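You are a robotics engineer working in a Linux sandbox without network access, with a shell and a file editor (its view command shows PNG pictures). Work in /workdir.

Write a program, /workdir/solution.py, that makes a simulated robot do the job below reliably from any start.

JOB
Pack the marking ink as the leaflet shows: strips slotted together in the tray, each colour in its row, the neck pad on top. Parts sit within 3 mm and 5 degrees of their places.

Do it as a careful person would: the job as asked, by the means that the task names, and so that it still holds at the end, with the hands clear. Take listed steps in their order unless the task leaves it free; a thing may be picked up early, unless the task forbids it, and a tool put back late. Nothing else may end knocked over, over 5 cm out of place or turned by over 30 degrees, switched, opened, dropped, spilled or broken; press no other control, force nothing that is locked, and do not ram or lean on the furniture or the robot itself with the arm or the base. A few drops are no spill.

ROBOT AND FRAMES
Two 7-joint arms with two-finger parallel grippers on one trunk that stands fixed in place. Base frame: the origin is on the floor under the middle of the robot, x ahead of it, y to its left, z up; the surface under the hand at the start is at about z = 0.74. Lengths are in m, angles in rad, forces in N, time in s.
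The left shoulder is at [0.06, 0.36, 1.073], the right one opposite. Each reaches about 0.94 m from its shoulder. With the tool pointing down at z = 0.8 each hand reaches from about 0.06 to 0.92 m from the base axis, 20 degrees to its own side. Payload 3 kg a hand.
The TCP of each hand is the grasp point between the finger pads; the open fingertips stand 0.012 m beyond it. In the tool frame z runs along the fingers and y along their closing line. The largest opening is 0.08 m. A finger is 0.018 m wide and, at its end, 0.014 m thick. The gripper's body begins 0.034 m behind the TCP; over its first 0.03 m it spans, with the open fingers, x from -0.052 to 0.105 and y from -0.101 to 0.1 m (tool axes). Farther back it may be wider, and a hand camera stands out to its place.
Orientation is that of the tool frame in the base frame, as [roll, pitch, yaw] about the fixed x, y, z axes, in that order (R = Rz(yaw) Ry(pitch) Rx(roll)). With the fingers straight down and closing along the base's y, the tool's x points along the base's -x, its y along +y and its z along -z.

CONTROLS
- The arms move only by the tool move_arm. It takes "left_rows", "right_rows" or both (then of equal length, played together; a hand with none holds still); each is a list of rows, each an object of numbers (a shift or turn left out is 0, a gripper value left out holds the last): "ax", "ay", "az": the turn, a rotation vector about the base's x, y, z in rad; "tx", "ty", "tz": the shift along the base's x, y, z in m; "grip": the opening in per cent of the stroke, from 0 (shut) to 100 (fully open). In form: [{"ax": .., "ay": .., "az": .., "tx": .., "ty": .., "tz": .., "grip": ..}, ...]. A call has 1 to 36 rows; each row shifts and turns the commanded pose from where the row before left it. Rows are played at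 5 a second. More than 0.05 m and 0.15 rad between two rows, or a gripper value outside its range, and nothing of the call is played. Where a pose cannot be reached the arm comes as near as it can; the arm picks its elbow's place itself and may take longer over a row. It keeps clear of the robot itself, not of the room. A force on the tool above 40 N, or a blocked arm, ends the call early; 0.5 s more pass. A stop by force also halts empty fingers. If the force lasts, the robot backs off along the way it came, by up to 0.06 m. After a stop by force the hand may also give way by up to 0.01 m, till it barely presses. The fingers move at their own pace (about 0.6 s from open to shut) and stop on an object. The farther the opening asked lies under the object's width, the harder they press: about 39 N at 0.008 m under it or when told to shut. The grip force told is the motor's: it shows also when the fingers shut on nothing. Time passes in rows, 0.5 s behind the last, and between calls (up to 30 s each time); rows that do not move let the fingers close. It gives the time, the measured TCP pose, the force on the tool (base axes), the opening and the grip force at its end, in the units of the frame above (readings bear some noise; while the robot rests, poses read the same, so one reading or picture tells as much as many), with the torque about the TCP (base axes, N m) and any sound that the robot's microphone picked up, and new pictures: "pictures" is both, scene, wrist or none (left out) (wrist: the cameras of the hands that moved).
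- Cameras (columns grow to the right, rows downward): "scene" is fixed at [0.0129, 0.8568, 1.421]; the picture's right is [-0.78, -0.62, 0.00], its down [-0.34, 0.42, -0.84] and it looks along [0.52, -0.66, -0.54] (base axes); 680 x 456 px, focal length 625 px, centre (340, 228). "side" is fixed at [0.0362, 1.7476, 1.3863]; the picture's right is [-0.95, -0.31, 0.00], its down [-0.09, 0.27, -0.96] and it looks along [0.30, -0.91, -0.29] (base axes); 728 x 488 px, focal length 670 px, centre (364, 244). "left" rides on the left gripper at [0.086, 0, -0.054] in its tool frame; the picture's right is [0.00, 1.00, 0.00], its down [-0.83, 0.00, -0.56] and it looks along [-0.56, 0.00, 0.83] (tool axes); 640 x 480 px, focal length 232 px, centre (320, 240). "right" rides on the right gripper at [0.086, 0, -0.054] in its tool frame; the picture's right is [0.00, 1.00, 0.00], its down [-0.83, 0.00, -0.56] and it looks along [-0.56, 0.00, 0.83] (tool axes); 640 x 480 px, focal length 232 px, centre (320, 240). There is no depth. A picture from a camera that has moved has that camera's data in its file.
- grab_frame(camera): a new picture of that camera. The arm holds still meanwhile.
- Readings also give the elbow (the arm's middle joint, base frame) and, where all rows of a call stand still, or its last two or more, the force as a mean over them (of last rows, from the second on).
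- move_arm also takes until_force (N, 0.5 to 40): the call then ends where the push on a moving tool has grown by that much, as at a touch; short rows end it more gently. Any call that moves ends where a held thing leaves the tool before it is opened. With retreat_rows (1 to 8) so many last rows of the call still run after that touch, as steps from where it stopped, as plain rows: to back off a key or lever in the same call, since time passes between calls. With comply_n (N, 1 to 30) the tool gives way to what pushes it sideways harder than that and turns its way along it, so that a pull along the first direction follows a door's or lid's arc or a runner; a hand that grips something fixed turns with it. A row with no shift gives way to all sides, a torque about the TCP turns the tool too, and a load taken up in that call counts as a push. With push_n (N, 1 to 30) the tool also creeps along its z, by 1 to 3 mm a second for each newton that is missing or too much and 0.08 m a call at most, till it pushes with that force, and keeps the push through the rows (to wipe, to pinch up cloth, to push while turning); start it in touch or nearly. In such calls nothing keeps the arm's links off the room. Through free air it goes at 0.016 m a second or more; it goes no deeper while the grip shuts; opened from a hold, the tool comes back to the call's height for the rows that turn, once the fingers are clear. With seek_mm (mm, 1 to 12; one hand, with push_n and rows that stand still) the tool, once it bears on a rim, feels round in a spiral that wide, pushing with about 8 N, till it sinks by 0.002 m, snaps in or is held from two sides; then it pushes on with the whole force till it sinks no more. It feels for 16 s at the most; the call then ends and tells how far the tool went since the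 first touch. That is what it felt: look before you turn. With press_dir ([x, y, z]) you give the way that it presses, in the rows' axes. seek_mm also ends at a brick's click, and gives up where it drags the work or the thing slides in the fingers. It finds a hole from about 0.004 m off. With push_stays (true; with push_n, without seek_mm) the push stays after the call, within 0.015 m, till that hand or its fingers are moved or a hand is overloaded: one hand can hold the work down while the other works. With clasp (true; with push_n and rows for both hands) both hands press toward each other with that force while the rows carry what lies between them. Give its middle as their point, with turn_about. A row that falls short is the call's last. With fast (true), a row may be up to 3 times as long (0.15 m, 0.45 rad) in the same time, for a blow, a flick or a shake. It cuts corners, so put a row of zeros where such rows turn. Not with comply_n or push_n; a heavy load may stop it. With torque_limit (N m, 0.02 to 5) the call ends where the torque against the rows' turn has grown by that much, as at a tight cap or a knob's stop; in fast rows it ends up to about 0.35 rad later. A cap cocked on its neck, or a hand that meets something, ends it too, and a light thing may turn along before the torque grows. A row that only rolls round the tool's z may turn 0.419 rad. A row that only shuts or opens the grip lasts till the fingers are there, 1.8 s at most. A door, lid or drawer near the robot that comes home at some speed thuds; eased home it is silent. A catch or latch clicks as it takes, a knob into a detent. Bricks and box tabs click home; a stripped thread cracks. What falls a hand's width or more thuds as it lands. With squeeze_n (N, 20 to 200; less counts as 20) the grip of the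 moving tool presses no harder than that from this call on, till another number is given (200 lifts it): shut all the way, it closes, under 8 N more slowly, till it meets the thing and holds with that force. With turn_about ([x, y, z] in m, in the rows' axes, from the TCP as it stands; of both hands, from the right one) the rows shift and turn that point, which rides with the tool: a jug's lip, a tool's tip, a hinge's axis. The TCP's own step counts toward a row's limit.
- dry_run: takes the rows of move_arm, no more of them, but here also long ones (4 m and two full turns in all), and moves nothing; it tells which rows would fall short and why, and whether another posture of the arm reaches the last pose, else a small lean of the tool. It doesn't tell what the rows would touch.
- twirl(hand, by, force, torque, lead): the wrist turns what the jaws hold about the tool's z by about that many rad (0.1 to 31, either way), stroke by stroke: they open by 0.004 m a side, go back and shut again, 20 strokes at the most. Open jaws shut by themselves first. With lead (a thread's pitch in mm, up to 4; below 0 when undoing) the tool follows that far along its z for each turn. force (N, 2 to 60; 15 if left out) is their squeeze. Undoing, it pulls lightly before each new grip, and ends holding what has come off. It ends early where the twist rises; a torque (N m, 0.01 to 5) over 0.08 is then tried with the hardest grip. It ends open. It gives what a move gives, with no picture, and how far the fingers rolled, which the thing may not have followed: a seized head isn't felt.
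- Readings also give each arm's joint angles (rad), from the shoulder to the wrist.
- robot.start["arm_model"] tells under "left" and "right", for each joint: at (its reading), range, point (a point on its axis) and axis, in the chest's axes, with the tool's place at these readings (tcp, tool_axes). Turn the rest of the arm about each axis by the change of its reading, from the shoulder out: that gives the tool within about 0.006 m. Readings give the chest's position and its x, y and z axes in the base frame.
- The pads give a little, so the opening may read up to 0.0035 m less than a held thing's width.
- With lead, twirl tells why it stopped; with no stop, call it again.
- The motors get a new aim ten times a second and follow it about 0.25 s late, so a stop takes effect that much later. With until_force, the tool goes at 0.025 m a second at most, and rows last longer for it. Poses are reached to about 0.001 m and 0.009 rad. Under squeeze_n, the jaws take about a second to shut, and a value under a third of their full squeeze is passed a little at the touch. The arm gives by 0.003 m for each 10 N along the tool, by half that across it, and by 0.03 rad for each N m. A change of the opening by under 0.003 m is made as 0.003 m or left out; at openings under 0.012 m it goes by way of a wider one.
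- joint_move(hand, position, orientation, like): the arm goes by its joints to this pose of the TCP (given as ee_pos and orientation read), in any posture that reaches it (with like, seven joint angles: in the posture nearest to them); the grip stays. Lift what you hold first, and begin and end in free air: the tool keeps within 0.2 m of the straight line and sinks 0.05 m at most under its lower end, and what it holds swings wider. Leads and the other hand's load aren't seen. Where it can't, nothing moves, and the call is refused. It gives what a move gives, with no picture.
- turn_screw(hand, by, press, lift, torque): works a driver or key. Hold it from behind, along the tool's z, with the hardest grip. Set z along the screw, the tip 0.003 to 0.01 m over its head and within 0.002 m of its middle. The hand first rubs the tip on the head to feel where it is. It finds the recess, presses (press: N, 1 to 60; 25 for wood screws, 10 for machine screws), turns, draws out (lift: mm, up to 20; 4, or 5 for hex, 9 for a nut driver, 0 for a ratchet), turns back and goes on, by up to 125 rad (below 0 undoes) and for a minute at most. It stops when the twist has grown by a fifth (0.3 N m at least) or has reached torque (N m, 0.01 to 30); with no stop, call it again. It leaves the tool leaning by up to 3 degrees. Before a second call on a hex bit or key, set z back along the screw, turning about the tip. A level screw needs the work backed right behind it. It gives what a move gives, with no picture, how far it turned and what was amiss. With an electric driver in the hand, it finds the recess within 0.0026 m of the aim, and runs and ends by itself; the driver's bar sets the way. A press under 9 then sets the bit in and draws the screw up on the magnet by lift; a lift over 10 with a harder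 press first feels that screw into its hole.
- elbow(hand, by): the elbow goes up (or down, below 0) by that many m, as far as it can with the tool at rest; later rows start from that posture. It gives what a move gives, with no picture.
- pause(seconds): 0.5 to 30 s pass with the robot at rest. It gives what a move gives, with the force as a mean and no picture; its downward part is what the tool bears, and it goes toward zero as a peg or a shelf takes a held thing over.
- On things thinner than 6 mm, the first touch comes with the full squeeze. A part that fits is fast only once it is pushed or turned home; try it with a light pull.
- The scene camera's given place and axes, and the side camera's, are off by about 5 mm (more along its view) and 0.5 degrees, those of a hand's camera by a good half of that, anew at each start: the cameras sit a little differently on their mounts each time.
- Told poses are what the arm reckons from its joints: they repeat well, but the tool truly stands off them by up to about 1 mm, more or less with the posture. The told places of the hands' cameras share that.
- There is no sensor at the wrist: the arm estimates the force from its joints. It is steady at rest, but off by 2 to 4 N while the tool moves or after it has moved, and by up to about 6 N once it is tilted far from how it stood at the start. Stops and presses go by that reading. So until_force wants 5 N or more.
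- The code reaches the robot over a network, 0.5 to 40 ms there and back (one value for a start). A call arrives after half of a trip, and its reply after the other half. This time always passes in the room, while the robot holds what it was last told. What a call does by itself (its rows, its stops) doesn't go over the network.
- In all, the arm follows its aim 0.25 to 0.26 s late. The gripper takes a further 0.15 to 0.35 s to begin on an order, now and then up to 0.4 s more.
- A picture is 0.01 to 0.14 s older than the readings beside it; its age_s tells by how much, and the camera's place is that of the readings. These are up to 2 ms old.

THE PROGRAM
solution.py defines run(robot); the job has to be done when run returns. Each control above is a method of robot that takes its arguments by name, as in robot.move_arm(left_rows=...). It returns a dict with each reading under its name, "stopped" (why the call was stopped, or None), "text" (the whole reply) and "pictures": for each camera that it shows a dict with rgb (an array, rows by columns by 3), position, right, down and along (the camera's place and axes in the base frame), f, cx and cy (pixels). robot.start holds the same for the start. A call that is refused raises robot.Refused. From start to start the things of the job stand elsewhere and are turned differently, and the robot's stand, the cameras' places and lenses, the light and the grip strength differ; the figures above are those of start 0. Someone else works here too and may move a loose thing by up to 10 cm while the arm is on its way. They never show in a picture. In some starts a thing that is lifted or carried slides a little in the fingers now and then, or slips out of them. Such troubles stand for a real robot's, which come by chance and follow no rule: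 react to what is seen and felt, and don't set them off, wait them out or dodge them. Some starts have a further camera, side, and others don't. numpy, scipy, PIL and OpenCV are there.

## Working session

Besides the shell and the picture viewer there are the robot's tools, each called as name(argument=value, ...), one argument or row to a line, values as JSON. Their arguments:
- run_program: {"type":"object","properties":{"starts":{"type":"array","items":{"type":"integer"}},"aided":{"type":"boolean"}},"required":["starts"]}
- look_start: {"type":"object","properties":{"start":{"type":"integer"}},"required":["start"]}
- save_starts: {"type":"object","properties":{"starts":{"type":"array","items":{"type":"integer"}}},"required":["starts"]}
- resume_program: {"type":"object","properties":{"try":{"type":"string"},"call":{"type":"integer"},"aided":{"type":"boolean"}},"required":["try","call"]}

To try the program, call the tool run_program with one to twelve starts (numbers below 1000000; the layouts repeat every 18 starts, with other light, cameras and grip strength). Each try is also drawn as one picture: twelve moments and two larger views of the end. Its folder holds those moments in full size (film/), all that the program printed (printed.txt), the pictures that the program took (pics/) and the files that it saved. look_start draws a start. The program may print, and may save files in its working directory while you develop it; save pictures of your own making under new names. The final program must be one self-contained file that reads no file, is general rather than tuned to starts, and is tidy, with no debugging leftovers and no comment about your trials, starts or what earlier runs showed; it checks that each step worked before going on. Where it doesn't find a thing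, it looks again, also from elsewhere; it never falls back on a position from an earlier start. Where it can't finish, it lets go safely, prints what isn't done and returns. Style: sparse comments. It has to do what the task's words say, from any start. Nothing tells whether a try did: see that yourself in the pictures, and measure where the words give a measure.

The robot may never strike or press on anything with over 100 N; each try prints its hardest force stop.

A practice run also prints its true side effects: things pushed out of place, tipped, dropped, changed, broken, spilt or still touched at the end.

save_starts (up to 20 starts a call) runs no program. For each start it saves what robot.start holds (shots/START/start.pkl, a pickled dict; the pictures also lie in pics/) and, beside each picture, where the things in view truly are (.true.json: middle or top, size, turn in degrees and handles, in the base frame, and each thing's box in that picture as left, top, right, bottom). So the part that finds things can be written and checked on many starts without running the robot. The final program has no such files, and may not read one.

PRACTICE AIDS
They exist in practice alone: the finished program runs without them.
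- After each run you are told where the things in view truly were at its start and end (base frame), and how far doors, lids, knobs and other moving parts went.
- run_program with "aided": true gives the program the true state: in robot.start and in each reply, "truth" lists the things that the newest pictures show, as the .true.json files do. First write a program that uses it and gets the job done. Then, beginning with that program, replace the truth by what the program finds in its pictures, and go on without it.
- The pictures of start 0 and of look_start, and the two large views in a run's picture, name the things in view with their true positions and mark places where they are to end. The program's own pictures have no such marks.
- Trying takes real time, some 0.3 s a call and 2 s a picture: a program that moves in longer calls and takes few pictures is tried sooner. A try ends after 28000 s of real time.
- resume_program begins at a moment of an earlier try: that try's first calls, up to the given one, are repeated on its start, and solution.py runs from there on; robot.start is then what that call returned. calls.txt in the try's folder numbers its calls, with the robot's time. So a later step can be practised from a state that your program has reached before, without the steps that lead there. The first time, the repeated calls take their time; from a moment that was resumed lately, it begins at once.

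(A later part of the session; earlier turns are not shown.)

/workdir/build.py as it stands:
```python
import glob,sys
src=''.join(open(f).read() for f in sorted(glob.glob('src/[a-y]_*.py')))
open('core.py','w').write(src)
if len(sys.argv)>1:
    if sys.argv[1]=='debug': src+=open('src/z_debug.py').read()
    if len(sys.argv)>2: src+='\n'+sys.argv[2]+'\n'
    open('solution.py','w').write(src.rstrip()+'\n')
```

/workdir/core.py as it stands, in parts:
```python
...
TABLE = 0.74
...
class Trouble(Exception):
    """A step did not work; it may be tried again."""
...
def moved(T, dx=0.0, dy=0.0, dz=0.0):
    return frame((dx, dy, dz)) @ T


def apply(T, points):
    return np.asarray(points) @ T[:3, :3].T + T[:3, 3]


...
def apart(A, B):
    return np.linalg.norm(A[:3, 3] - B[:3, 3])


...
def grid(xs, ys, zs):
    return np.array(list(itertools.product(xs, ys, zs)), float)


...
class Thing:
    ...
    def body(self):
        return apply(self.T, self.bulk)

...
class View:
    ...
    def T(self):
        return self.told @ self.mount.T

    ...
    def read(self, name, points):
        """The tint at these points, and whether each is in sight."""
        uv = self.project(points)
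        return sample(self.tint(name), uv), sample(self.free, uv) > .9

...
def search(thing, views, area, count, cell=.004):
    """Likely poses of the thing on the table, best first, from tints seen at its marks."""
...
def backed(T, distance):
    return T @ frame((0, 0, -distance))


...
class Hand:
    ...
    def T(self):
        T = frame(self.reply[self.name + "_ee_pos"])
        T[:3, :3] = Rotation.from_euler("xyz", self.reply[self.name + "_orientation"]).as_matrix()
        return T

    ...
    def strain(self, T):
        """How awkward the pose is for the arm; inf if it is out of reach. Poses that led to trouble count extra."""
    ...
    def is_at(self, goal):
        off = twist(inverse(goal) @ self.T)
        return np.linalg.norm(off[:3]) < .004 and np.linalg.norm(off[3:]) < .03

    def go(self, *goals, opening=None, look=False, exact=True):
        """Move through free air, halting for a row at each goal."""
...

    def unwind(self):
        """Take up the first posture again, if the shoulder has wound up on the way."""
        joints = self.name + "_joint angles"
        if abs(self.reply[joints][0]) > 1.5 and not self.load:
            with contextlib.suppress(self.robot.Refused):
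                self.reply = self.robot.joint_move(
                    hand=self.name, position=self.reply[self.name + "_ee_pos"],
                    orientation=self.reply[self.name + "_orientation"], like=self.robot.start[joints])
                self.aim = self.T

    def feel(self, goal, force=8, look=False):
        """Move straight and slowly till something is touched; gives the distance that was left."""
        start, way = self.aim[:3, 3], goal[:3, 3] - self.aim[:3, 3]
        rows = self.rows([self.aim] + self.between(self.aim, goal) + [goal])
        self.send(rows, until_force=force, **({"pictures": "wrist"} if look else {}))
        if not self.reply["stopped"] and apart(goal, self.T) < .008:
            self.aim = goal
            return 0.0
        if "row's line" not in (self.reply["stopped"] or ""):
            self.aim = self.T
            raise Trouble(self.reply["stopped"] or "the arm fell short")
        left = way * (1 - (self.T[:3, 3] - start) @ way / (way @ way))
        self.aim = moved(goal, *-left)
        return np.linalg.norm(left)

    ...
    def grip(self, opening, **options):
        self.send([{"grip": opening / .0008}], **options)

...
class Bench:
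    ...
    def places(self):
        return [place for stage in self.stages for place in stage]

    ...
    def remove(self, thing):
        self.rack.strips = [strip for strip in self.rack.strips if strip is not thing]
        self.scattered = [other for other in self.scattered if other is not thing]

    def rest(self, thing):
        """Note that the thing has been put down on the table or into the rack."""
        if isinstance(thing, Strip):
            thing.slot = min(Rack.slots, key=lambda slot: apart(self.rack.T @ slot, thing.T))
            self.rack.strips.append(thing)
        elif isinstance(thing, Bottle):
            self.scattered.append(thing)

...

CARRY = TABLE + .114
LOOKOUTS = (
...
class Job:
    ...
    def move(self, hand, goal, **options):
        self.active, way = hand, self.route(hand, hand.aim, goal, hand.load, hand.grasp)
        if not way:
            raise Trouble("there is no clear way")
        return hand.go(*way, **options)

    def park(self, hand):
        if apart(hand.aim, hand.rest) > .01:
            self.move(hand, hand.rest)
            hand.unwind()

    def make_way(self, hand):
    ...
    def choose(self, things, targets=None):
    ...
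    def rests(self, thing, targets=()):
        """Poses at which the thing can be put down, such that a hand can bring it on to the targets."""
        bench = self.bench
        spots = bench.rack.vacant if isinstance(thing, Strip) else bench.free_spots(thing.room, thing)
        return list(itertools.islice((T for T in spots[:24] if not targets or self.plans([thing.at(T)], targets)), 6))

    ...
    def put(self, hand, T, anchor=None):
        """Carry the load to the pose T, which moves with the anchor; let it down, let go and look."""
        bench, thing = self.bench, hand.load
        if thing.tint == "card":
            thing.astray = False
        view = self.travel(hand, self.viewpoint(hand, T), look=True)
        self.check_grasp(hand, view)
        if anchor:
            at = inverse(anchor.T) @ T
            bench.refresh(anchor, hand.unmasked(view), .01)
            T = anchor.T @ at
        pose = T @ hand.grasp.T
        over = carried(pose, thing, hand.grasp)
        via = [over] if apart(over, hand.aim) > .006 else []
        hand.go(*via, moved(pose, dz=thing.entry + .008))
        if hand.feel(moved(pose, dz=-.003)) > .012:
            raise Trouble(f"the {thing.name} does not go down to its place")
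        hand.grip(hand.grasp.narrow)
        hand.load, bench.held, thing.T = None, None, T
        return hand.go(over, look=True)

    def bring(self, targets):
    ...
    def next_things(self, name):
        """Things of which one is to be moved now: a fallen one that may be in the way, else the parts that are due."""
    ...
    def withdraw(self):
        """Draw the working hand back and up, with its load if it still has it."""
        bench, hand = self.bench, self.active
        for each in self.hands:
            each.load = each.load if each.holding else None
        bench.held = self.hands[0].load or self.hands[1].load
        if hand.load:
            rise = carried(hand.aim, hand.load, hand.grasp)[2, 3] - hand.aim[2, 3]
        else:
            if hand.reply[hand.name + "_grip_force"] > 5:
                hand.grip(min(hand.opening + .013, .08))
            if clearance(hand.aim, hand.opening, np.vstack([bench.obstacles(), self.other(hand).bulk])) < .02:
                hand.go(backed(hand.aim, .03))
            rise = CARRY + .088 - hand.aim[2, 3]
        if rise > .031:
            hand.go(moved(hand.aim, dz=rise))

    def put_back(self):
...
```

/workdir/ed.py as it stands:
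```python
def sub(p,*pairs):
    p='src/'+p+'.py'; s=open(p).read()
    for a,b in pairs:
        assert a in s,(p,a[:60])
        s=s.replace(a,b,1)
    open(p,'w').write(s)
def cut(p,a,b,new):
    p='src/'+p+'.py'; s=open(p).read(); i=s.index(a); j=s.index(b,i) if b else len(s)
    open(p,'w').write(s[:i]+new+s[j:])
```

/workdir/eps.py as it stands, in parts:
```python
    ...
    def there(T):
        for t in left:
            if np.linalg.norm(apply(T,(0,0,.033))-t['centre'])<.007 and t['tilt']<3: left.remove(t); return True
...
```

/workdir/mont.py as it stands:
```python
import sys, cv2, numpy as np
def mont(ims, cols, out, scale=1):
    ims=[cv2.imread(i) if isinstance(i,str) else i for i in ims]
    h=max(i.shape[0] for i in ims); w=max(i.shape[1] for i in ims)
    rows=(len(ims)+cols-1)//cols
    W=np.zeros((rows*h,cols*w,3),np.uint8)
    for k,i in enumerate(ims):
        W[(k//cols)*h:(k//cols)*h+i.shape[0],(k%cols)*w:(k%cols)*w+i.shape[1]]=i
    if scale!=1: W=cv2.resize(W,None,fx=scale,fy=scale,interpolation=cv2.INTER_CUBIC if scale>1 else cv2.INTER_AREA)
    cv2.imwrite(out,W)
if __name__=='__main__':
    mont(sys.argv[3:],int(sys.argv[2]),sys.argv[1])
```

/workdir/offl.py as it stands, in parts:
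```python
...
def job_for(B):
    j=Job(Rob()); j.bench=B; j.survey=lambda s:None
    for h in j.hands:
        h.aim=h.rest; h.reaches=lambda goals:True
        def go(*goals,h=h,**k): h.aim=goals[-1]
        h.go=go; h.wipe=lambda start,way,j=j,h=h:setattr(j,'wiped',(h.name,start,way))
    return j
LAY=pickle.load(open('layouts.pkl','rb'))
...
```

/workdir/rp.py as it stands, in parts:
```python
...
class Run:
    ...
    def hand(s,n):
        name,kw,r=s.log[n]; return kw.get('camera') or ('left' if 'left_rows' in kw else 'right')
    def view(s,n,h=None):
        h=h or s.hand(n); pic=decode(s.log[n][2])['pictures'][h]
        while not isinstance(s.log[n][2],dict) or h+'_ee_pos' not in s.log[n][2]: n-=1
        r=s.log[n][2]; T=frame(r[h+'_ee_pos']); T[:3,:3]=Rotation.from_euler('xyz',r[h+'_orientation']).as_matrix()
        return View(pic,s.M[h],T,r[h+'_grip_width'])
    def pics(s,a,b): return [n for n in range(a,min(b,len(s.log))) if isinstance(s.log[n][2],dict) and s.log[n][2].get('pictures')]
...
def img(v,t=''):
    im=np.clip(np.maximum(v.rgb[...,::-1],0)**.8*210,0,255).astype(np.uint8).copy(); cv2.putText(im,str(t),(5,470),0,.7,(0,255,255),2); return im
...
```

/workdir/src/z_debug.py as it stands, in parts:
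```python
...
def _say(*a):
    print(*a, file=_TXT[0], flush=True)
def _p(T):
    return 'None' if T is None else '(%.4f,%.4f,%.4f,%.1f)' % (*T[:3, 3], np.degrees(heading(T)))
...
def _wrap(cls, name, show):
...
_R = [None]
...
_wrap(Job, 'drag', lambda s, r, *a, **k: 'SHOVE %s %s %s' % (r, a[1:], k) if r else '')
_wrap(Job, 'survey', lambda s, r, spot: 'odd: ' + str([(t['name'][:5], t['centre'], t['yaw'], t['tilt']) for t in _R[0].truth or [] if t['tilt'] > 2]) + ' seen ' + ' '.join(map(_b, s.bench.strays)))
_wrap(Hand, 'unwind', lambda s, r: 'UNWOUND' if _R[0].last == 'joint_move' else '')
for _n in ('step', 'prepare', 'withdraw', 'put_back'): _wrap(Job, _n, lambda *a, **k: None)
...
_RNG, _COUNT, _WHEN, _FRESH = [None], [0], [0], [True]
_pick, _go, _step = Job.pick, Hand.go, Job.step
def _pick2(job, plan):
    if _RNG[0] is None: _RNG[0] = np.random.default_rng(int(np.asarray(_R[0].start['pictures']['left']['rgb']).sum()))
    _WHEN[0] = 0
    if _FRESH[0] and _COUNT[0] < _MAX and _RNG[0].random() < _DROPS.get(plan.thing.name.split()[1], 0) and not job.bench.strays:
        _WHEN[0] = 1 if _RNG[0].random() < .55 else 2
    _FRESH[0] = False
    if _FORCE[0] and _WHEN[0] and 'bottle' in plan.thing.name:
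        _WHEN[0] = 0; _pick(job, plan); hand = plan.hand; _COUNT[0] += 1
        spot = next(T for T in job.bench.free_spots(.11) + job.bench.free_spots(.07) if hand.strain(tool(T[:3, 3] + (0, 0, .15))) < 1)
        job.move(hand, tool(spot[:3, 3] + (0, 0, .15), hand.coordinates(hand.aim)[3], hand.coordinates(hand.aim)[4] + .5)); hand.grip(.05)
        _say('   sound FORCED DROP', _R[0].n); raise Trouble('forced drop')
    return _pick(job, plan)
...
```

```bash
cd /workdir && grep -v "locate" runs/019_start51/dbg.txt | sed -n '5,26p' | cut -c1-180; python - <<'E'
from rp import *
R=Run('019_start51')
for n in list(range(39,50))+list(range(169,178)):
    name,kw,r=R.log[n]
    if name=='move_arm':
        h=R.hand(n); rows=kw[h+'_rows']
        print(n,h[0],len(rows),np.round(np.sum([[x.get(k,0) for k in('tx','ty','tz')] for x in rows],0),3),r[h+'_ee_pos'],r[h+'_grip_width'],*([r[h+'_orientation'],r[h+'_joint angles']] if n>100 else [[(t['centre'],t['yaw'],t['tilt']) for t in r.get('truth',[]) if 'long' in t['name'] and np.linalg.norm(np.array(t['centre'])-r[h+'_ee_pos'])<.04]]))
mont([img(R.view(n),n) for n in R.pics(41,50)],3,'v/a.png',.8)
E
```

```text
28 45s choose == left long strip grasp 0.00 lean -0.00/-0.00 roll 0.00 pick 0.513 put 0.564
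29 54s refresh strip rack (0.6165,0.3506,0.7400,-90.7) s0.57 c0.00 h335 d1.6
31 57s feel 0.0 F[0.3, 0.1, -0.8]
34 63s check_grasp long strip s0.96 c0.04 h23 [0.5 0.5 0.0 0.0 0.0 1.0] w2.9 true [-0.8 -0.0 0.1] tilt 0
34 63s refresh tray (0.6771,0.1353,0.7400,-178.1) s0.93 c0.00 h210 d0.4
36 69s feel 3.2 F[2.5, -1.1, -1.3]
38 71s refresh tray (0.6770,0.1347,0.7400,-178.5) s0.76 c0.00 h244 d0.6
38 71s seated long strip True
39 71s choose == left long strip grasp 0.30 lean -0.30/-0.30 roll 0.00 pick 0.555 put 0.639
40 75s refresh strip rack (0.6167,0.3512,0.7400,-90.5) s0.72 c0.01 h341 d0.7
42 78s feel 0.0 F[1.2, -0.5, -0.6]
45 84s check_grasp long strip s1.00 c0.00 h8 [0.1 0.4 0.0 0.0 -0.0 0.6] w2.9 true [-0.8 0.5 -0.6] tilt 0
45 84s refresh tray (0.6777,0.1353,0.7400,-178.4) s1.00 c0.00 h180 d1.0
47 89s feel 14.5 F[0.7, 0.0, -1.0]
!! TROUBLE 47 89.3 step the long strip does not go down to its place
53 106s take_stock True 
53 106s survey odd: [('long ', [0.342, 0.5, 1.077], 0.0, 16)] seen 
56 114s check_grasp long strip s0.97 c0.03 h61 [-3.4 0.5 -0.0 0.0 -0.0 0.5] w1.8 true [-0.3 -0.2 17.4] tilt 0
56 114s refresh strip rack (0.6144,0.3509,0.7400,-90.1) s0.82 c0.00 h228 d3.2
58 118s feel 41.6 F[2.5, -2.2, 1.3]
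!! TROUBLE 58 117.5 set_down the long strip does not go down to its place
   stop: 60 120.0 stopped in row 6 (left hand): the held thing left the tool; the commanded pose is now the measured o
40 l 15 [0.02  0.191 0.004] [0.6968, 0.3493, 0.9144] 0.0169 []
41 l 3 [-0.    -0.008 -0.073] [0.6961, 0.3413, 0.8417] 0.0169 []
42 l 2 [ 0.     0.009 -0.029] [0.6965, 0.3507, 0.8132] 0.0169 [([0.697, 0.35, 0.785], -90.0, 0)]
43 l 1 [0 0 0] [0.6966, 0.3507, 0.8134] 0.0029 [([0.697, 0.351, 0.785], -90.0, 0)]
44 l 4 [0.    0.    0.103] [0.6972, 0.3505, 0.9161] 0.0029 [([0.697, 0.35, 0.888], -90.0, 0)]
45 l 15 [-0.063 -0.24  -0.001] [0.634, 0.1094, 0.9161] 0.0029 [([0.635, 0.11, 0.888], 1.0, 0)]
46 l 5 [ 0.044  0.002 -0.036] [0.6781, 0.1121, 0.8791] 0.0029 [([0.679, 0.112, 0.851], 2.0, 0)]
47 l 3 [ 0.    -0.    -0.077] [0.6788, 0.1124, 0.8169] 0.0025 [([0.679, 0.113, 0.777], 2.0, 0)]
48 l 4 [0.    0.    0.098] [0.6784, 0.1118, 0.9159] 0.0025 [([0.678, 0.112, 0.876], 2.0, 0)]
49 l 12 [-0.018  0.348  0.144] [0.6602, 0.4606, 1.0597] 0.0018 []
169 l 16 [-0.266  0.439 -0.052] [0.3949, 0.2745, 0.8895] 0.023 [3.14, 0.612, 2.482] [0.867, -0.232, -0.552, 2.834, 2.276, 0.113, -2.62]
170 l 1 [0 0 0] [0.395, 0.2744, 0.8895] 0.05 [3.14, 0.615, 2.482] [0.866, -0.232, -0.55, 2.834, 2.276, 0.113, -2.621]
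171 l 3 [0.    0.    0.052] [0.3952, 0.2747, 0.9422] 0.05 [3.14, 0.615, 2.482] [1.119, -0.52, -0.723, 2.862, 1.988, -0.183, -2.344]
172 l 11 [0.105 0.125 0.118] [0.4305, 0.3168, 0.9804] 0.05 [-3.141, 0.316, 2.705] [1.319, -0.262, -1.131, 2.395, 2.855, -0.567, -3.192]
173 l 9 [ 0.21  -0.177  0.08 ] [0.4321, 0.3153, 0.9802] 0.05 [3.138, 0.312, 2.71] [1.335, -0.248, -1.145, 2.386, 2.864, -0.569, -3.192]
174 l 8 [-0.102  0.185  0.14 ] [0.4311, 0.3171, 0.9813] 0.05 [3.138, 0.312, 2.719] [1.314, -0.253, -1.126, 2.391, 2.855, -0.572, -3.178]
175 l 9 [0.229 0.143 0.079] [0.4331, 0.3185, 0.9808] 0.05 [3.138, 0.312, 2.71] [1.337, -0.253, -1.154, 2.384, 2.861, -0.572, -3.197]
176 l 10 [-0.013 -0.198  0.079] [0.4325, 0.3168, 0.98] 0.05 [3.138, 0.312, 2.702] [1.347, -0.253, -1.161, 2.384, 2.861, -0.571, -3.204]
177 l 8 [-0.102  0.183  0.14 ] [0.4311, 0.3195, 0.9811] 0.05 [3.131, 0.318, 2.709] [1.306, -0.258, -1.117, 2.396, 2.841, -0.567, -3.178]
```

View /workdir/v/a.png

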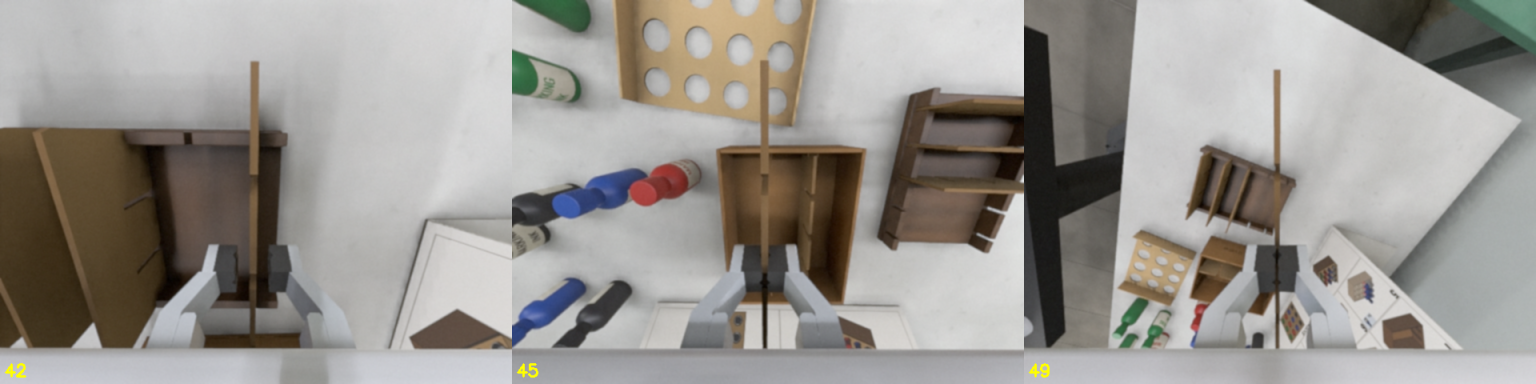

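```bash
cd /workdir && python - <<'E'
import glob,re,collections
c=collections.Counter(); odd=[]
for f in sorted(glob.glob('runs/0*/dbg.txt')):
    if int(f[5:8])<8: continue
    L=open(f).read().split('\n'); held=None
    for l in L:
        m=re.search(r'check_grasp (\w+ \w+).* true \[(\S+) (\S+) (\S+)\] tilt (\d+)',l)
        if m and (max(abs(float(m[k])) for k in(2,3,4))>3 or int(m[5])>3): odd.append((f[5:-8],l.split()[0],m[1],m[2],m[3],m[4],m[5]))
        if 'check_grasp' in l: held=l.split()[3:5]
        elif ' feel ' in l and held:
            v=float(l.split()[3]); c[round(v)]+=1
            if v>5.5: odd.append((f[5:-8],l.split()[0],*held,'feel',v))
            held=None
        elif 'TROUBLE' in l: held=None
print(sorted(c.items())); print(*odd,sep='\n')
E
```

```text
[(0, 104), (1, 1), (2, 10), (3, 369), (4, 17), (5, 12), (6, 4), (7, 1), (14, 1), (16, 1), (17, 1), (23, 1), (24, 2), (25, 1), (32, 1), (40, 1), (42, 1), (47, 1), (48, 1), (55, 1), (66, 1), (67, 2), (68, 5)]
('008_start5', '77', 'strip', 'w2.2', 'feel', 68.5)
('008_start6', '45', 'strip', 'w2.2', 'feel', 65.6)
('008_start6', '46', 'strip w2', '-3.2', '0.2', '-0.3', '4')
('008_start6', '48', 'strip', 'w2.2', 'feel', 54.9)
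('008_start6', '49', 'strip w2', '-6.5', '-0.0', '-0.8', '11')
('008_start6', '51', 'strip', 'w2.6', 'feel', 46.7)
('008_start6', '52', 'strip w2', '-9.1', '0.6', '-1.8', '18')
('008_start6', '54', 'strip', 'w2.6', 'feel', 48.1)
('008_start6', '92', 'strip', 'w2.2', 'feel', 67.6)
('008_start6', '95', 'strip', 'w2.2', 'feel', 67.8)
('008_start6', '98', 'strip', 'w2.2', 'feel', 67.7)
('008_start6', '101', 'strip', 'w2.2', 'feel', 68.1)
('008_start7', '65', 'strip', 'w2.2', 'feel', 6.5)
('012_start10', '180', 'blue bottle', '-4.1', '0.6', '-0.9', '0')
('012_start10', '193', 'blue bottle', '0.8', '-0.0', '0.0', '9')
('012_start10', '227', 'blue bottle', '-0.3', '-0.3', '1.5', '90')
('012_start15', '91', 'black bottle', '-16.8', '-0.1', '0.1', '0')
('012_start15', '99', 'black bottle', '-16.8', '0.7', '0.3', '27')
('012_start15', '123', 'black bottle', '15.4', '0.2', '13.7', '0')
('012_start15', '179', 'black bottle', '-0.1', '0.4', '-1.0', '92')
('012_start17', '168', 'red bottle', '-3.3', '1.1', '-2.0', '0')
('012_start17', '170', 'red', 'bottle', 'feel', 66.9)
('012_start17', '178', 'red bottle', '-1.2', '0.5', '-3.1', '10')
('012_start2', '181', 'red bottle', '10.1', '0.2', '10.8', '0')
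('012_start7', '102', 'black bottle', '-3.8', '0.3', '-2.1', '0')
('012_start7', '104', 'black', 'bottle', 'feel', 67.3)
('012_start7', '112', 'black bottle', '-3.6', '0.4', '-2.0', '8')
('012_start7', '201', 'blue bottle', '-5.7', '0.2', '-11.9', '1')
('014_start34', '78', 'long', 'strip', 'feel', 15.7)
('015_start30', '78', 'long strip', '-1.7', '0.2', '-12.2', '10')
('015_start30', '80', 'long', 'strip', 'feel', 32.2)
('015_start30', '89', 'long strip', '-2.8', '-0.1', '-12.3', '15')
('015_start34', '188', 'short', 'strip', 'feel', 17.4)
('015_start34', '199', 'short', 'strip', 'feel', 24.8)
('015_start34', '229', 'short', 'strip', 'feel', 24.0)
('015_start34', '240', 'short', 'strip', 'feel', 23.1)
('015_start34', '272', 'short', 'strip', 'feel', 24.1)
('016_start40', '120', 'long strip', '3.7', '-0.0', '-11.7', '9')
('016_start40', '122', 'long', 'strip', 'feel', 39.6)
('016_start40', '131', 'long strip', '3.4', '0.3', '-12.1', '10')
('016_start42', '297', 'short strip', '-1.1', '-0.1', '3.6', '0')
('016_start42', '299', 'short', 'strip', 'feel', 7.0)
('019_start51', '47', 'long', 'strip', 'feel', 14.5)
('019_start51', '56', 'long strip', '-0.3', '-0.2', '17.4', '0')
('019_start51', '58', 'long', 'strip', 'feel', 41.6)
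('019_start51', '138', 'short', 'strip', 'feel', 5.8)
('019_start59', '67', 'short strip', '-0.7', '-0.8', '3.6', '0')
('019_start59', '69', 'short', 'strip', 'feel', 6.1)
('019_start59', '80', 'short', 'strip', 'feel', 6.4)
```

```bash
cd /workdir && python - <<'E'
from ed import *
cut('d_hand','''    def unwind(self):''','''    def feel(self''','''    def settle(self):
        """Go to rest in the first posture, if the joints have wound up on the way there."""
        joints = self.name + "_joint angles"
        if not self.is_at(self.rest) or not self.load and max(map(abs, self.reply[joints][0:5:4])) > 1.5:
            with contextlib.suppress(self.robot.Refused):
                self.reply = self.robot.joint_move(
                    hand=self.name, position=self.rest[:3, 3].tolist(), like=self.robot.start[joints],
                    orientation=Rotation.from_matrix(self.rest[:3, :3]).as_euler("xyz").tolist())
                self.aim = self.T
        if apart(self.aim, self.rest) > .05:
            raise Trouble("the arm can't go to rest")

''')
sub('f_job',('''            self.move(hand, hand.rest)
            hand.unwind()
''','''            self.move(hand, hand.rest, exact=False)
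            hand.settle()
'''),
('CARRY = TABLE + .114','CARRY = TABLE + .12'),
('''        hand.go(*via, moved(pose, dz=thing.entry + .008))
        if hand.feel(moved(pose, dz=-.003)) > .012:
            raise Trouble(f"the {thing.name} does not go down to its place")
        hand.grip(hand.grasp.narrow)
        hand.load, bench.held, thing.T = None, None, T
        return hand.go(over, look=True)
''','''        hand.go(*via, moved(pose, dz=thing.entry + .018))
        early = hand.feel(moved(pose, dz=-.003))
        if early > .023:
            raise Trouble(f"the {thing.name} does not go down to its place")
        hand.grip(hand.grasp.narrow)
        hand.load, bench.held, thing.T = None, None, T
        if early > .01 and anchor and thing is not bench.pad:
            self.press_home(hand, thing, pose)
        return hand.go(over, look=True)

    @staticmethod
    def press_home(hand, thing, pose):
        """A part that touched too soon has slid in the fingers or is stuck; a press on its top tells which."""
        touch = moved(pose, dz=thing.body[:, 2].max() - apply(pose, grid((-.009, .009), [0], [.012]))[:, 2].min())
        hand.go(moved(touch, dz=.035))
        hand.grip(0)
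        if hand.feel(moved(touch, dz=-.003), force=12) > .007:
            raise Trouble(f"the {thing.name} is stuck above its place")
'''),
('''                hand.go(backed(hand.aim, .03))
''','''                hand.go(backed(hand.aim, .03), exact=False)
'''),
('''            hand.go(moved(hand.aim, dz=rise))
''','''            hand.go(moved(hand.aim, dz=rise), exact=False)
'''))
sub('z_debug',("_wrap(Hand, 'unwind'","_wrap(Hand, 'settle'"))
s=open('src/z_debug.py').read()
s+='''
_SLIDE = [0]
_seize = Hand.seize
def _seize2(hand, thing, grasp, pose):
    if _SLIDE[0] and not thing.astray and not any(h is not hand and h.load for h in _JOB[0].hands) and _RNG[0].random() < _SLIDE[0] and _COUNT[0] < _MAX:
        d = .004 if thing.name == 'neck pad' else _RNG[0].uniform(.007, .013); _COUNT[0] += 1
        _say('   sound FORCED SLIDE', _R[0].n, thing.name, '%.1f' % (d * 1000))
        _go(hand, moved(hand.aim, dz=d)); pose = moved(pose, dz=d)
    return _seize(hand, thing, grasp, pose)
Hand.seize = _seize2
_JOB = [None]; _init = Job.__init__
def _init2(job, robot): _init(job, robot); _JOB[0] = job
Job.__init__ = _init2
'''
open('src/z_debug.py','w').write(s)
E
python build.py; cat > t58.py <<'E'
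# offline: plan every layout through
from offl import *
import multiprocessing as mp
def one(k):
    B=copy.deepcopy(LAY[k]); j=job_for(B); out=[]; worst=0
    for stage in B.stages:
        while places:=[p for p in stage if not p.part]:
            th=j.next_things(places[0].name); tg=[B.tray.T@p.at for p in places]
            p=j.choose(th,tg)
            if not p:
                p=j.choose(th); r=p and j.rests(p.thing,tg); out.append(places[0].name[:3]+(':relay' if r else ':FAIL')); i=0
                if not p: return k,out
            else: i=p.index; worst=max(worst,p.grasp.cost+p.hand.strain(p.pick)+p.hand.strain(p.put))
            j.active=p.hand; B.remove(p.thing); places[i].part=p.thing
    return k,out,round(float(worst),1)
if __name__=='__main__':
    with mp.Pool(2) as p: print(p.map(one,range(18),1))
E
OMP_NUM_THREADS=1 python t58.py; sed -i 's/^CARRY = TABLE + .12/CARRY = TABLE + .114/' core.py; OMP_NUM_THREADS=1 python t58.py; python build.py
```

```text
[(0, [], 0.8), (1, [], 0.5), (2, ['bla:relay', 'red:relay'], 2.2), (3, [], 2.2), (4, [], 0.7), (5, [], 1.1), (6, [], 0.5), (7, [], 1.7), (8, [], 1.7), (9, [], 0.4), (10, ['bla:relay', 'blu:relay', 'red:relay', 'gre:relay'], 1.9), (11, [], 0.3), (12, [], 1.7), (13, [], 1.0), (14, [], 0.9), (15, [], 2.7), (16, [], 1.6), (17, [], 1.9)]
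[(0, [], 0.8), (1, [], 0.5), (2, ['bla:relay', 'red:relay'], 2.2), (3, [], 2.2), (4, [], 0.7), (5, [], 1.1), (6, [], 0.5), (7, [], 1.7), (8, [], 1.7), (9, [], 0.4), (10, ['bla:relay', 'blu:relay', 'red:relay', 'gre:relay'], 1.9), (11, [], 0.3), (12, [], 1.7), (13, [], 1.0), (14, [], 0.9), (15, [], 2.7), (16, [], 1.6), (17, [], 1.9)]
```

```bash
cd /workdir && python - <<'E'
s=open('src/z_debug.py').read()
s=s.replace("_RNG[0].random() < _SLIDE[0] and _COUNT[0] < _MAX:","_RNG[0].random() < _SLIDE[0] and len(_SLIDE) < 4:").replace("_RNG[0].uniform(.007, .013); _COUNT[0] += 1","_RNG[0].uniform(.007, .013); _SLIDE.append(1)")
s=s.replace("    if _FRESH[0] and _COUNT[0] < _MAX and","    if (_FRESH[0] or plan.thing.name == 'neck pad') and _COUNT[0] < _MAX and")
s+="_wrap(Job, 'put', lambda *a, **k: None)\n"
s=s.replace("' seen ' + ' '.join(map(_b, s.bench.strays)))","' seen ' + ' '.join(map(_b, s.bench.strays)) + (' pad ' + _p(s.bench.pad.T) if len(s.bench.packed) == 17 else ''))")
open('src/z_debug.py','w').write(s)
E
python build.py debug "_DROPS,_MAX,_SLIDE[0]={'pad':1},2,.2"; python -c "import solution"
```

```text
(no output)
```

run_program(
  starts=[54,55,60,65,67],
  aided=true,
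)

```text
start 54: the program ran to its end; ended at 606 s after 316 calls; force stops 0; side effects: none; picture: runs/020_start54/film.png
truly, at the start (base frame, m): bottle tray middle [0.623, 0.146, 0.775], turned 7.0 degrees; long strip middle [0.591, 0.471, 0.785], turned -93.0 degrees; long strip middle [0.631, 0.469, 0.785], turned -93.0 degrees; short strip middle [0.471, 0.478, 0.785], turned -93.0 degrees; short strip middle [0.511, 0.476, 0.785], turned -93.0 degrees; short strip middle [0.551, 0.474, 0.785], turned -93.0 degrees; black marking ink bottle middle [0.359, -0.191, 0.788], turned 109.0 degrees; black marking ink bottle middle [0.641, -0.145, 0.788], turned 147.0 degrees; black marking ink bottle middle [0.541, -0.025, 0.788], turned 42.0 degrees; blue marking ink bottle middle [0.56, -0.262, 0.788], turned 59.0 degrees; blue marking ink bottle middle [0.434, -0.04, 0.788], turned 154.0 degrees; blue marking ink bottle middle [0.755, -0.304, 0.788], turned 13.0 degrees; red marking ink bottle middle [0.347, -0.057, 0.788], turned -23.0 degrees; red marking ink bottle middle [0.818, -0.097, 0.788], turned 54.0 degrees; red marking ink bottle middle [0.562, -0.11, 0.788], turned -119.0 degrees; green marking ink bottle middle [0.69, -0.242, 0.788], turned -178.0 degrees
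truly, at the end (base frame, m): bottle tray middle [0.625, 0.145, 0.775], turned 7.0 degrees; long strip middle [0.622, 0.169, 0.777], turned -173.0 degrees; long strip middle [0.628, 0.122, 0.777], turned -173.0 degrees; short strip middle [0.579, 0.14, 0.777], turned 97.0 degrees; short strip middle [0.625, 0.145, 0.777], turned 97.0 degrees; short strip middle [0.672, 0.151, 0.777], turned 97.0 degrees; black marking ink bottle middle [0.7, 0.107, 0.792], turned 142.0 degrees; black marking ink bottle middle [0.695, 0.152, 0.792], turned 131.0 degrees; black marking ink bottle middle [0.691, 0.201, 0.792], turned 63.0 degrees; blue marking ink bottle middle [0.644, 0.195, 0.792], turned 73.0 degrees; blue marking ink bottle middle [0.654, 0.101, 0.792], turned 176.0 degrees; blue marking ink bottle middle [0.649, 0.149, 0.792], turned 58.0 degrees; red marking ink bottle middle [0.608, 0.096, 0.792], turned -9.0 degrees; red marking ink bottle middle [0.597, 0.191, 0.792], turned 83.0 degrees; red marking ink bottle middle [0.602, 0.141, 0.792], turned -98.0 degrees; green marking ink bottle middle [0.551, 0.185, 0.792], turned -145.0 degrees

start 55: the program ran to its end; ended at 598 s after 326 calls; force stops 0; side effects: none; picture: runs/020_start55/film.png
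truly, at the start (base frame, m): bottle tray middle [0.534, 0.176, 0.775], turned 109.0 degrees; long strip middle [0.485, 0.413, 0.785], turned -99.0 degrees; long strip middle [0.524, 0.407, 0.785], turned -99.0 degrees; short strip middle [0.366, 0.432, 0.785], turned -99.0 degrees; short strip middle [0.406, 0.426, 0.785], turned -99.0 degrees; short strip middle [0.445, 0.419, 0.785], turned -99.0 degrees; black marking ink bottle middle [0.497, -0.114, 0.788], turned -147.0 degrees; black marking ink bottle middle [0.653, -0.106, 0.788], turned -15.0 degrees; black marking ink bottle middle [0.758, -0.188, 0.788], turned -43.0 degrees; blue marking ink bottle middle [0.641, -0.32, 0.788], turned -115.0 degrees; blue marking ink bottle middle [0.357, -0.202, 0.788], turned -44.0 degrees; blue marking ink bottle middle [0.508, -0.214, 0.788], turned -109.0 degrees; red marking ink bottle middle [0.251, -0.143, 0.788], turned -19.0 degrees; red marking ink bottle middle [0.496, -0.021, 0.788], turned -143.0 degrees; red marking ink bottle middle [0.346, -0.101, 0.788], turned -117.0 degrees; green marking ink bottle middle [0.569, -0.064, 0.788], turned 81.0 degrees
truly, at the end (base frame, m): bottle tray middle [0.537, 0.174, 0.775], turned 109.0 degrees; long strip middle [0.515, 0.167, 0.777], turned 109.0 degrees; long strip middle [0.559, 0.182, 0.777], turned 108.0 degrees; short strip middle [0.552, 0.13, 0.777], turned -161.0 degrees; short strip middle [0.537, 0.175, 0.777], turned -161.0 degrees; short strip middle [0.523, 0.219, 0.777], turned -161.0 degrees; black marking ink bottle middle [0.559, 0.256, 0.792], turned -114.0 degrees; black marking ink bottle middle [0.469, 0.226, 0.792], turned 3.0 degrees; black marking ink bottle middle [0.514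, 0.243, 0.792], turned -2.0 degrees; blue marking ink bottle middle [0.529, 0.197, 0.792], turned -59.0 degrees; blue marking ink bottle middle [0.574, 0.212, 0.792], turned -11.0 degrees; blue marking ink bottle middle [0.485, 0.182, 0.792], turned -60.0 degrees; red marking ink bottle middle [0.543, 0.151, 0.792], turned 22.0 degrees; red marking ink bottle middle [0.589, 0.166, 0.792], turned -132.0 degrees; red marking ink bottle middle [0.501, 0.138, 0.792], turned -83.0 degrees; green marking ink bottle middle [0.559, 0.107, 0.792], turned 91.0 degrees

start 60: the program ran to its end; ended at 531 s after 287 calls; force stops 0; side effects: none; picture: runs/020_start60/film.png
truly, at the start (base frame, m): bottle tray middle [0.582, 0.04, 0.775], turned -91.0 degrees; long strip middle [0.504, 0.272, 0.785], turned -89.0 degrees; long strip middle [0.544, 0.273, 0.785], turned -89.0 degrees; short strip middle [0.384, 0.269, 0.785], turned -89.0 degrees; short strip middle [0.424, 0.27, 0.785], turned -89.0 degrees; short strip middle [0.464, 0.271, 0.785], turned -89.0 degrees; black marking ink bottle middle [0.64, -0.181, 0.788], turned 89.0 degrees; black marking ink bottle middle [0.483, -0.38, 0.788], turned -173.0 degrees; black marking ink bottle middle [0.389, -0.125, 0.788], turned 103.0 degrees; blue marking ink bottle middle [0.499, -0.153, 0.788], turned -124.0 degrees; blue marking ink bottle middle [0.7, -0.248, 0.788], turned 74.0 degrees; blue marking ink bottle middle [0.435, -0.304, 0.788], turned -86.0 degrees; red marking ink bottle middle [0.573, -0.241, 0.788], turned -36.0 degrees; red marking ink bottle middle [0.737, 0.084, 0.788], turned 30.0 degrees; red marking ink bottle middle [0.688, -0.443, 0.788], turned -172.0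 degrees; green marking ink bottle middle [0.37, -0.269, 0.788], turned 157.0 degrees
truly, at the end (base frame, m): bottle tray middle [0.586, 0.039, 0.775], turned -91.0 degrees; long strip middle [0.563, 0.039, 0.777], turned -91.0 degrees; long strip middle [0.61, 0.038, 0.777], turned -91.0 degrees; short strip middle [0.585, -0.009, 0.777], turned 178.0 degrees; short strip middle [0.588, 0.086, 0.777], turned -1.0 degrees; short strip middle [0.586, 0.039, 0.777], turned -1.0 degrees; black marking ink bottle middle [0.587, 0.11, 0.792], turned 118.0 degrees; black marking ink bottle middle [0.636, 0.109, 0.792], turned -138.0 degrees; black marking ink bottle middle [0.54, 0.111, 0.792], turned 109.0 degrees; blue marking ink bottle middle [0.634, 0.061, 0.792], turned -103.0 degrees; blue marking ink bottle middle [0.587, 0.064, 0.792], turned 110.0 degrees; blue marking ink bottle middle [0.54, 0.064, 0.792], turned -49.0 degrees; red marking ink bottle middle [0.586, 0.015, 0.792], turned -7.0 degrees; red marking ink bottle middle [0.632, 0.013, 0.792], turned 6.0 degrees; red marking ink bottle middle [0.539, 0.016, 0.792], turned -121.0 degrees; green marking ink bottle middle [0.584, -0.033, 0.792], turned 178.0 degrees

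start 65: the program ran to its end; ended at 652 s after 345 calls; force stops 0; side effects: none; picture: runs/020_start65/film.png
truly, at the start (base frame, m): bottle tray middle [0.634, 0.131, 0.775], turned -2.0 degrees; long strip middle [0.53, 0.443, 0.785], turned -89.0 degrees; long strip middle [0.57, 0.444, 0.785], turned -89.0 degrees; short strip middle [0.41, 0.441, 0.785], turned -89.0 degrees; short strip middle [0.45, 0.442, 0.785], turned -89.0 degrees; short strip middle [0.49, 0.443, 0.785], turned -89.0 degrees; black marking ink bottle middle [0.659, -0.027, 0.788], turned 146.0 degrees; black marking ink bottle middle [0.778, -0.21, 0.788], turned -112.0 degrees; black marking ink bottle middle [0.751, -0.06, 0.788], turned 68.0 degrees; blue marking ink bottle middle [0.443, -0.309, 0.788], turned -139.0 degrees; blue marking ink bottle middle [0.366, -0.171, 0.788], turned 86.0 degrees; blue marking ink bottle middle [0.507, -0.206, 0.788], turned 5.0 degrees; red marking ink bottle middle [0.638, -0.239, 0.788], turned -67.0 degrees; red marking ink bottle middle [0.446, -0.154, 0.788], turned -90.0 degrees; red marking ink bottle middle [0.683, -0.163, 0.788], turned 96.0 degrees; green marking ink bottle middle [0.374, -0.287, 0.788], turned 11.0 degrees
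truly, at the end (base frame, m): bottle tray middle [0.636, 0.132, 0.775], turned -1.0 degrees; long strip middle [0.636, 0.109, 0.777], turned -1.0 degrees; long strip middle [0.637, 0.156, 0.777], turned -1.0 degrees; short strip middle [0.684, 0.132, 0.777], turned -91.0 degrees; short strip middle [0.636, 0.133, 0.777], turned -91.0 degrees; short strip middle [0.589, 0.133, 0.777], turned -91.0 degrees; black marking ink bottle middle [0.567, 0.089, 0.792], turned 17.0 degrees; black marking ink bottle middle [0.566, 0.134, 0.792], turned -83.0 degrees; black marking ink bottle middle [0.567, 0.181, 0.792], turned 90.0 degrees; blue marking ink bottle middle [0.614, 0.087, 0.792], turned -110.0 degrees; blue marking ink bottle middle [0.613, 0.133, 0.792], turned 101.0 degrees; blue marking ink bottle middle [0.614, 0.179, 0.792], turned 12.0 degrees; red marking ink bottle middle [0.66, 0.133, 0.792], turned -37.0 degrees; red marking ink bottle middle [0.661, 0.179, 0.792], turned -53.0 degrees; red marking ink bottle middle [0.66, 0.084, 0.792], turned 133.0 degrees; green marking ink bottle middle [0.707, 0.131, 0.792], turned 32.0 degrees

start 67: the program ran to its end; ended at 608 s after 301 calls; force stops 0; side effects: none; picture: runs/020_start67/film.png
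truly, at the start (base frame, m): bottle tray middle [0.673, 0.014, 0.775], turned -96.0 degrees; long strip middle [0.706, 0.28, 0.785], turned -83.0 degrees; long strip middle [0.746, 0.285, 0.785], turned -83.0 degrees; short strip middle [0.587, 0.266, 0.785], turned -83.0 degrees; short strip middle [0.627, 0.271, 0.785], turned -83.0 degrees; short strip middle [0.666, 0.276, 0.785], turned -83.0 degrees; black marking ink bottle middle [0.637, -0.251, 0.788], turned -164.0 degrees; black marking ink bottle middle [0.808, -0.309, 0.788], turned -82.0 degrees; black marking ink bottle middle [0.54, -0.32, 0.788], turned -140.0 degrees; blue marking ink bottle middle [0.703, -0.336, 0.788], turned 57.0 degrees; blue marking ink bottle middle [0.544, -0.432, 0.788], turned 100.0 degrees; blue marking ink bottle middle [0.374, -0.335, 0.788], turned 121.0 degrees; red marking ink bottle middle [0.468, -0.319, 0.788], turned 15.0 degrees; red marking ink bottle middle [0.803, -0.048, 0.788], turned -41.0 degrees; red marking ink bottle middle [0.517, -0.158, 0.788], turned 23.0 degrees; green marking ink bottle middle [0.433, -0.221, 0.788], turned -43.0 degrees
truly, at the end (base frame, m): bottle tray middle [0.681, 0.01, 0.775], turned -96.0 degrees; long strip middle [0.658, 0.012, 0.777], turned -96.0 degrees; long strip middle [0.705, 0.008, 0.777], turned -96.0 degrees; short strip middle [0.686, 0.057, 0.777], turned -5.0 degrees; short strip middle [0.586, 0.265, 0.785], turned -83.0 degrees; short strip middle [0.681, 0.01, 0.777], turned -6.0 degrees; black marking ink bottle middle [0.637, -0.251, 0.788], turned -164.0 degrees; black marking ink bottle middle [0.808, -0.309, 0.788], turned -82.0 degrees; black marking ink bottle middle [0.54, -0.32,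 0.788], turned -140.0 degrees; blue marking ink bottle middle [0.703, -0.336, 0.788], turned 57.0 degrees; blue marking ink bottle middle [0.544, -0.432, 0.788], turned 100.0 degrees; blue marking ink bottle middle [0.374, -0.335, 0.788], turned 121.0 degrees; red marking ink bottle middle [0.468, -0.319, 0.788], turned 15.0 degrees; red marking ink bottle middle [0.803, -0.048, 0.788], turned -41.0 degrees; red marking ink bottle middle [0.517, -0.158, 0.788], turned 23.0 degrees; green marking ink bottle middle [0.433, -0.221, 0.788], turned -43.0 degrees
Stopped, since the short strip does not go down to its place. Not packed: 1 x short strip, 3 x black bottle, 3 x blue bottle, 3 x red bottle, 3 x green bottle, 1 x neck pad
While clearing the hands: the short strip does not go down to its place
```

```bash
cd /workdir && cat summ.sh && ./summ.sh 020 150 14
```

```text
#!/bin/bash
for d in runs/$1_start${4:-*}; do echo "--- $d $(tail -1 $d/dbg.txt | cut -c1-100) $(cat $d/printed.txt | head -1 | cut -c1-70)"; grep -E "TROUBLE|seated.*False|RELAY|HANDOVER|SHOVE|stop:|sound|odd|Error|refused" $d/dbg.txt | grep -v "forced drop\|thud" | sed "s/!! TROUBLE/!!/; s/   sound //; s/ survey odd://; s/hand_over HANDOVER from/HO/; s/ moved \[[^]]*\]//; s/set_down //; s/['()]//g; s/, / /g" | cut -c1-${2:-130} | head -${3:-8}; done
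--- runs/020_start54 END 316 606.5 
FORCED SLIDE 42 long strip 11.2
FORCED SLIDE 101 black bottle 11.4
   stop: 209 402.1 stopped in row 4 right hand: the held thing left the tool; the commanded pose is now the measured 
!! 209 402.1 step stopped in row 4 right hand: the held thing left the tool; the commanded pose is now the measured one
215 418s [] seen 
FORCED DROP 245 neck pad 0 16
252 490s [] seen  pad 0.4392,0.2570,0.7400,94.9
FORCED DROP 259 neck pad 2 15
266 519s [] seen  pad 0.4475,0.2203,0.7400,79.6
FORCED SLIDE 271 neck pad 4.0
!! 289 555.5 seated the neck pad does not show on the tray
294 570s [] seen  pad 0.6236,0.1457,0.8100,6.2
--- runs/020_start55 END 326 598.0 
FORCED SLIDE 97 black bottle 7.3
FORCED SLIDE 124 blue bottle 12.0
FORCED SLIDE 139 blue bottle 12.6
!! 240 431.5 step the arm fell short
247 455s [] seen 
FORCED DROP 264 neck pad 0 4
271 504s [] seen  pad 0.3318,0.1400,0.7400,80.8
FORCED DROP 277 neck pad 5 8
304 561s [] seen nec0.504,0.226!z0.858,t0,h51 pad 0.5044,0.2256,0.8409,-73.9
--- runs/020_start60 END 287 530.6 
FORCED SLIDE 64 short strip 8.1
FORCED SLIDE 102 black bottle 11.5
FORCED SLIDE 161 red bottle 12.1
FORCED DROP 234 neck pad 0 4
241 444s [] seen  pad 0.4064,0.0573,0.7400,90.2
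FORCED DROP 246 neck pad 1 4
253 466s [] seen  pad 0.4084,0.0571,0.7400,90.5
!! 257 472.9 step the neck pad has moved
264 490s [] seen  pad 0.3833,-0.0054,0.7400,90.9
--- runs/020_start65 END 345 652.1 
   stop: 88 158.2 stopped in row 5 left hand: the held thing left the tool; the commanded pose is now the measured o
!! 88 158.2 step stopped in row 5 left hand: the held thing left the tool; the commanded pose is now the measured one
112 204s [black [0.721 0.003 0.76] 128.0 90] seen bla0.722,0.004!z0.760,t91,h38
FORCED SLIDE 127 black bottle 8.9
149 278s RELAY 0.5150,-0.0700,0.7400,30.0
149 278s make_room RELAY room for bla0.722,0.004!z0.760,t91,h38
170 326s HO left s0.74 c0.04 h342 cost 0.0 true [0.3 1.2 0.5] tilt 41
FORCED SLIDE 237 red bottle 9.0
FORCED SLIDE 253 green bottle 7.4
FORCED DROP 292 neck pad 5 16
322 601s [] seen nec0.458,0.184!z0.798,t33,h142 pad 0.4658,0.1779,0.7840,57.5
--- runs/020_start67 END 301 608.4 Stopped, since the short strip does not go down to its place. Not pack
FORCED SLIDE 64 short strip 9.2
!! 70 123.7 put the short strip does not go down to its place
95 173s [] seen 
!! 99 187.9 put the short strip does not go down to its place
105 203s [] seen 
115 224s RELAY 0.7448,0.2881,0.7520,-83.0
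!! 135 259.3 put the short strip does not go down to its place
159 308s [] seen 
!! 164 324.6 put the short strip does not go down to its place
189 371s [] seen 
195 387s RELAY 0.7452,0.2856,0.7520,-82.8
!! 204 401.8 put the short strip does not go down to its place
233 456s [] seen 
!! 237 470.2 put the short strip does not go down to its place
```

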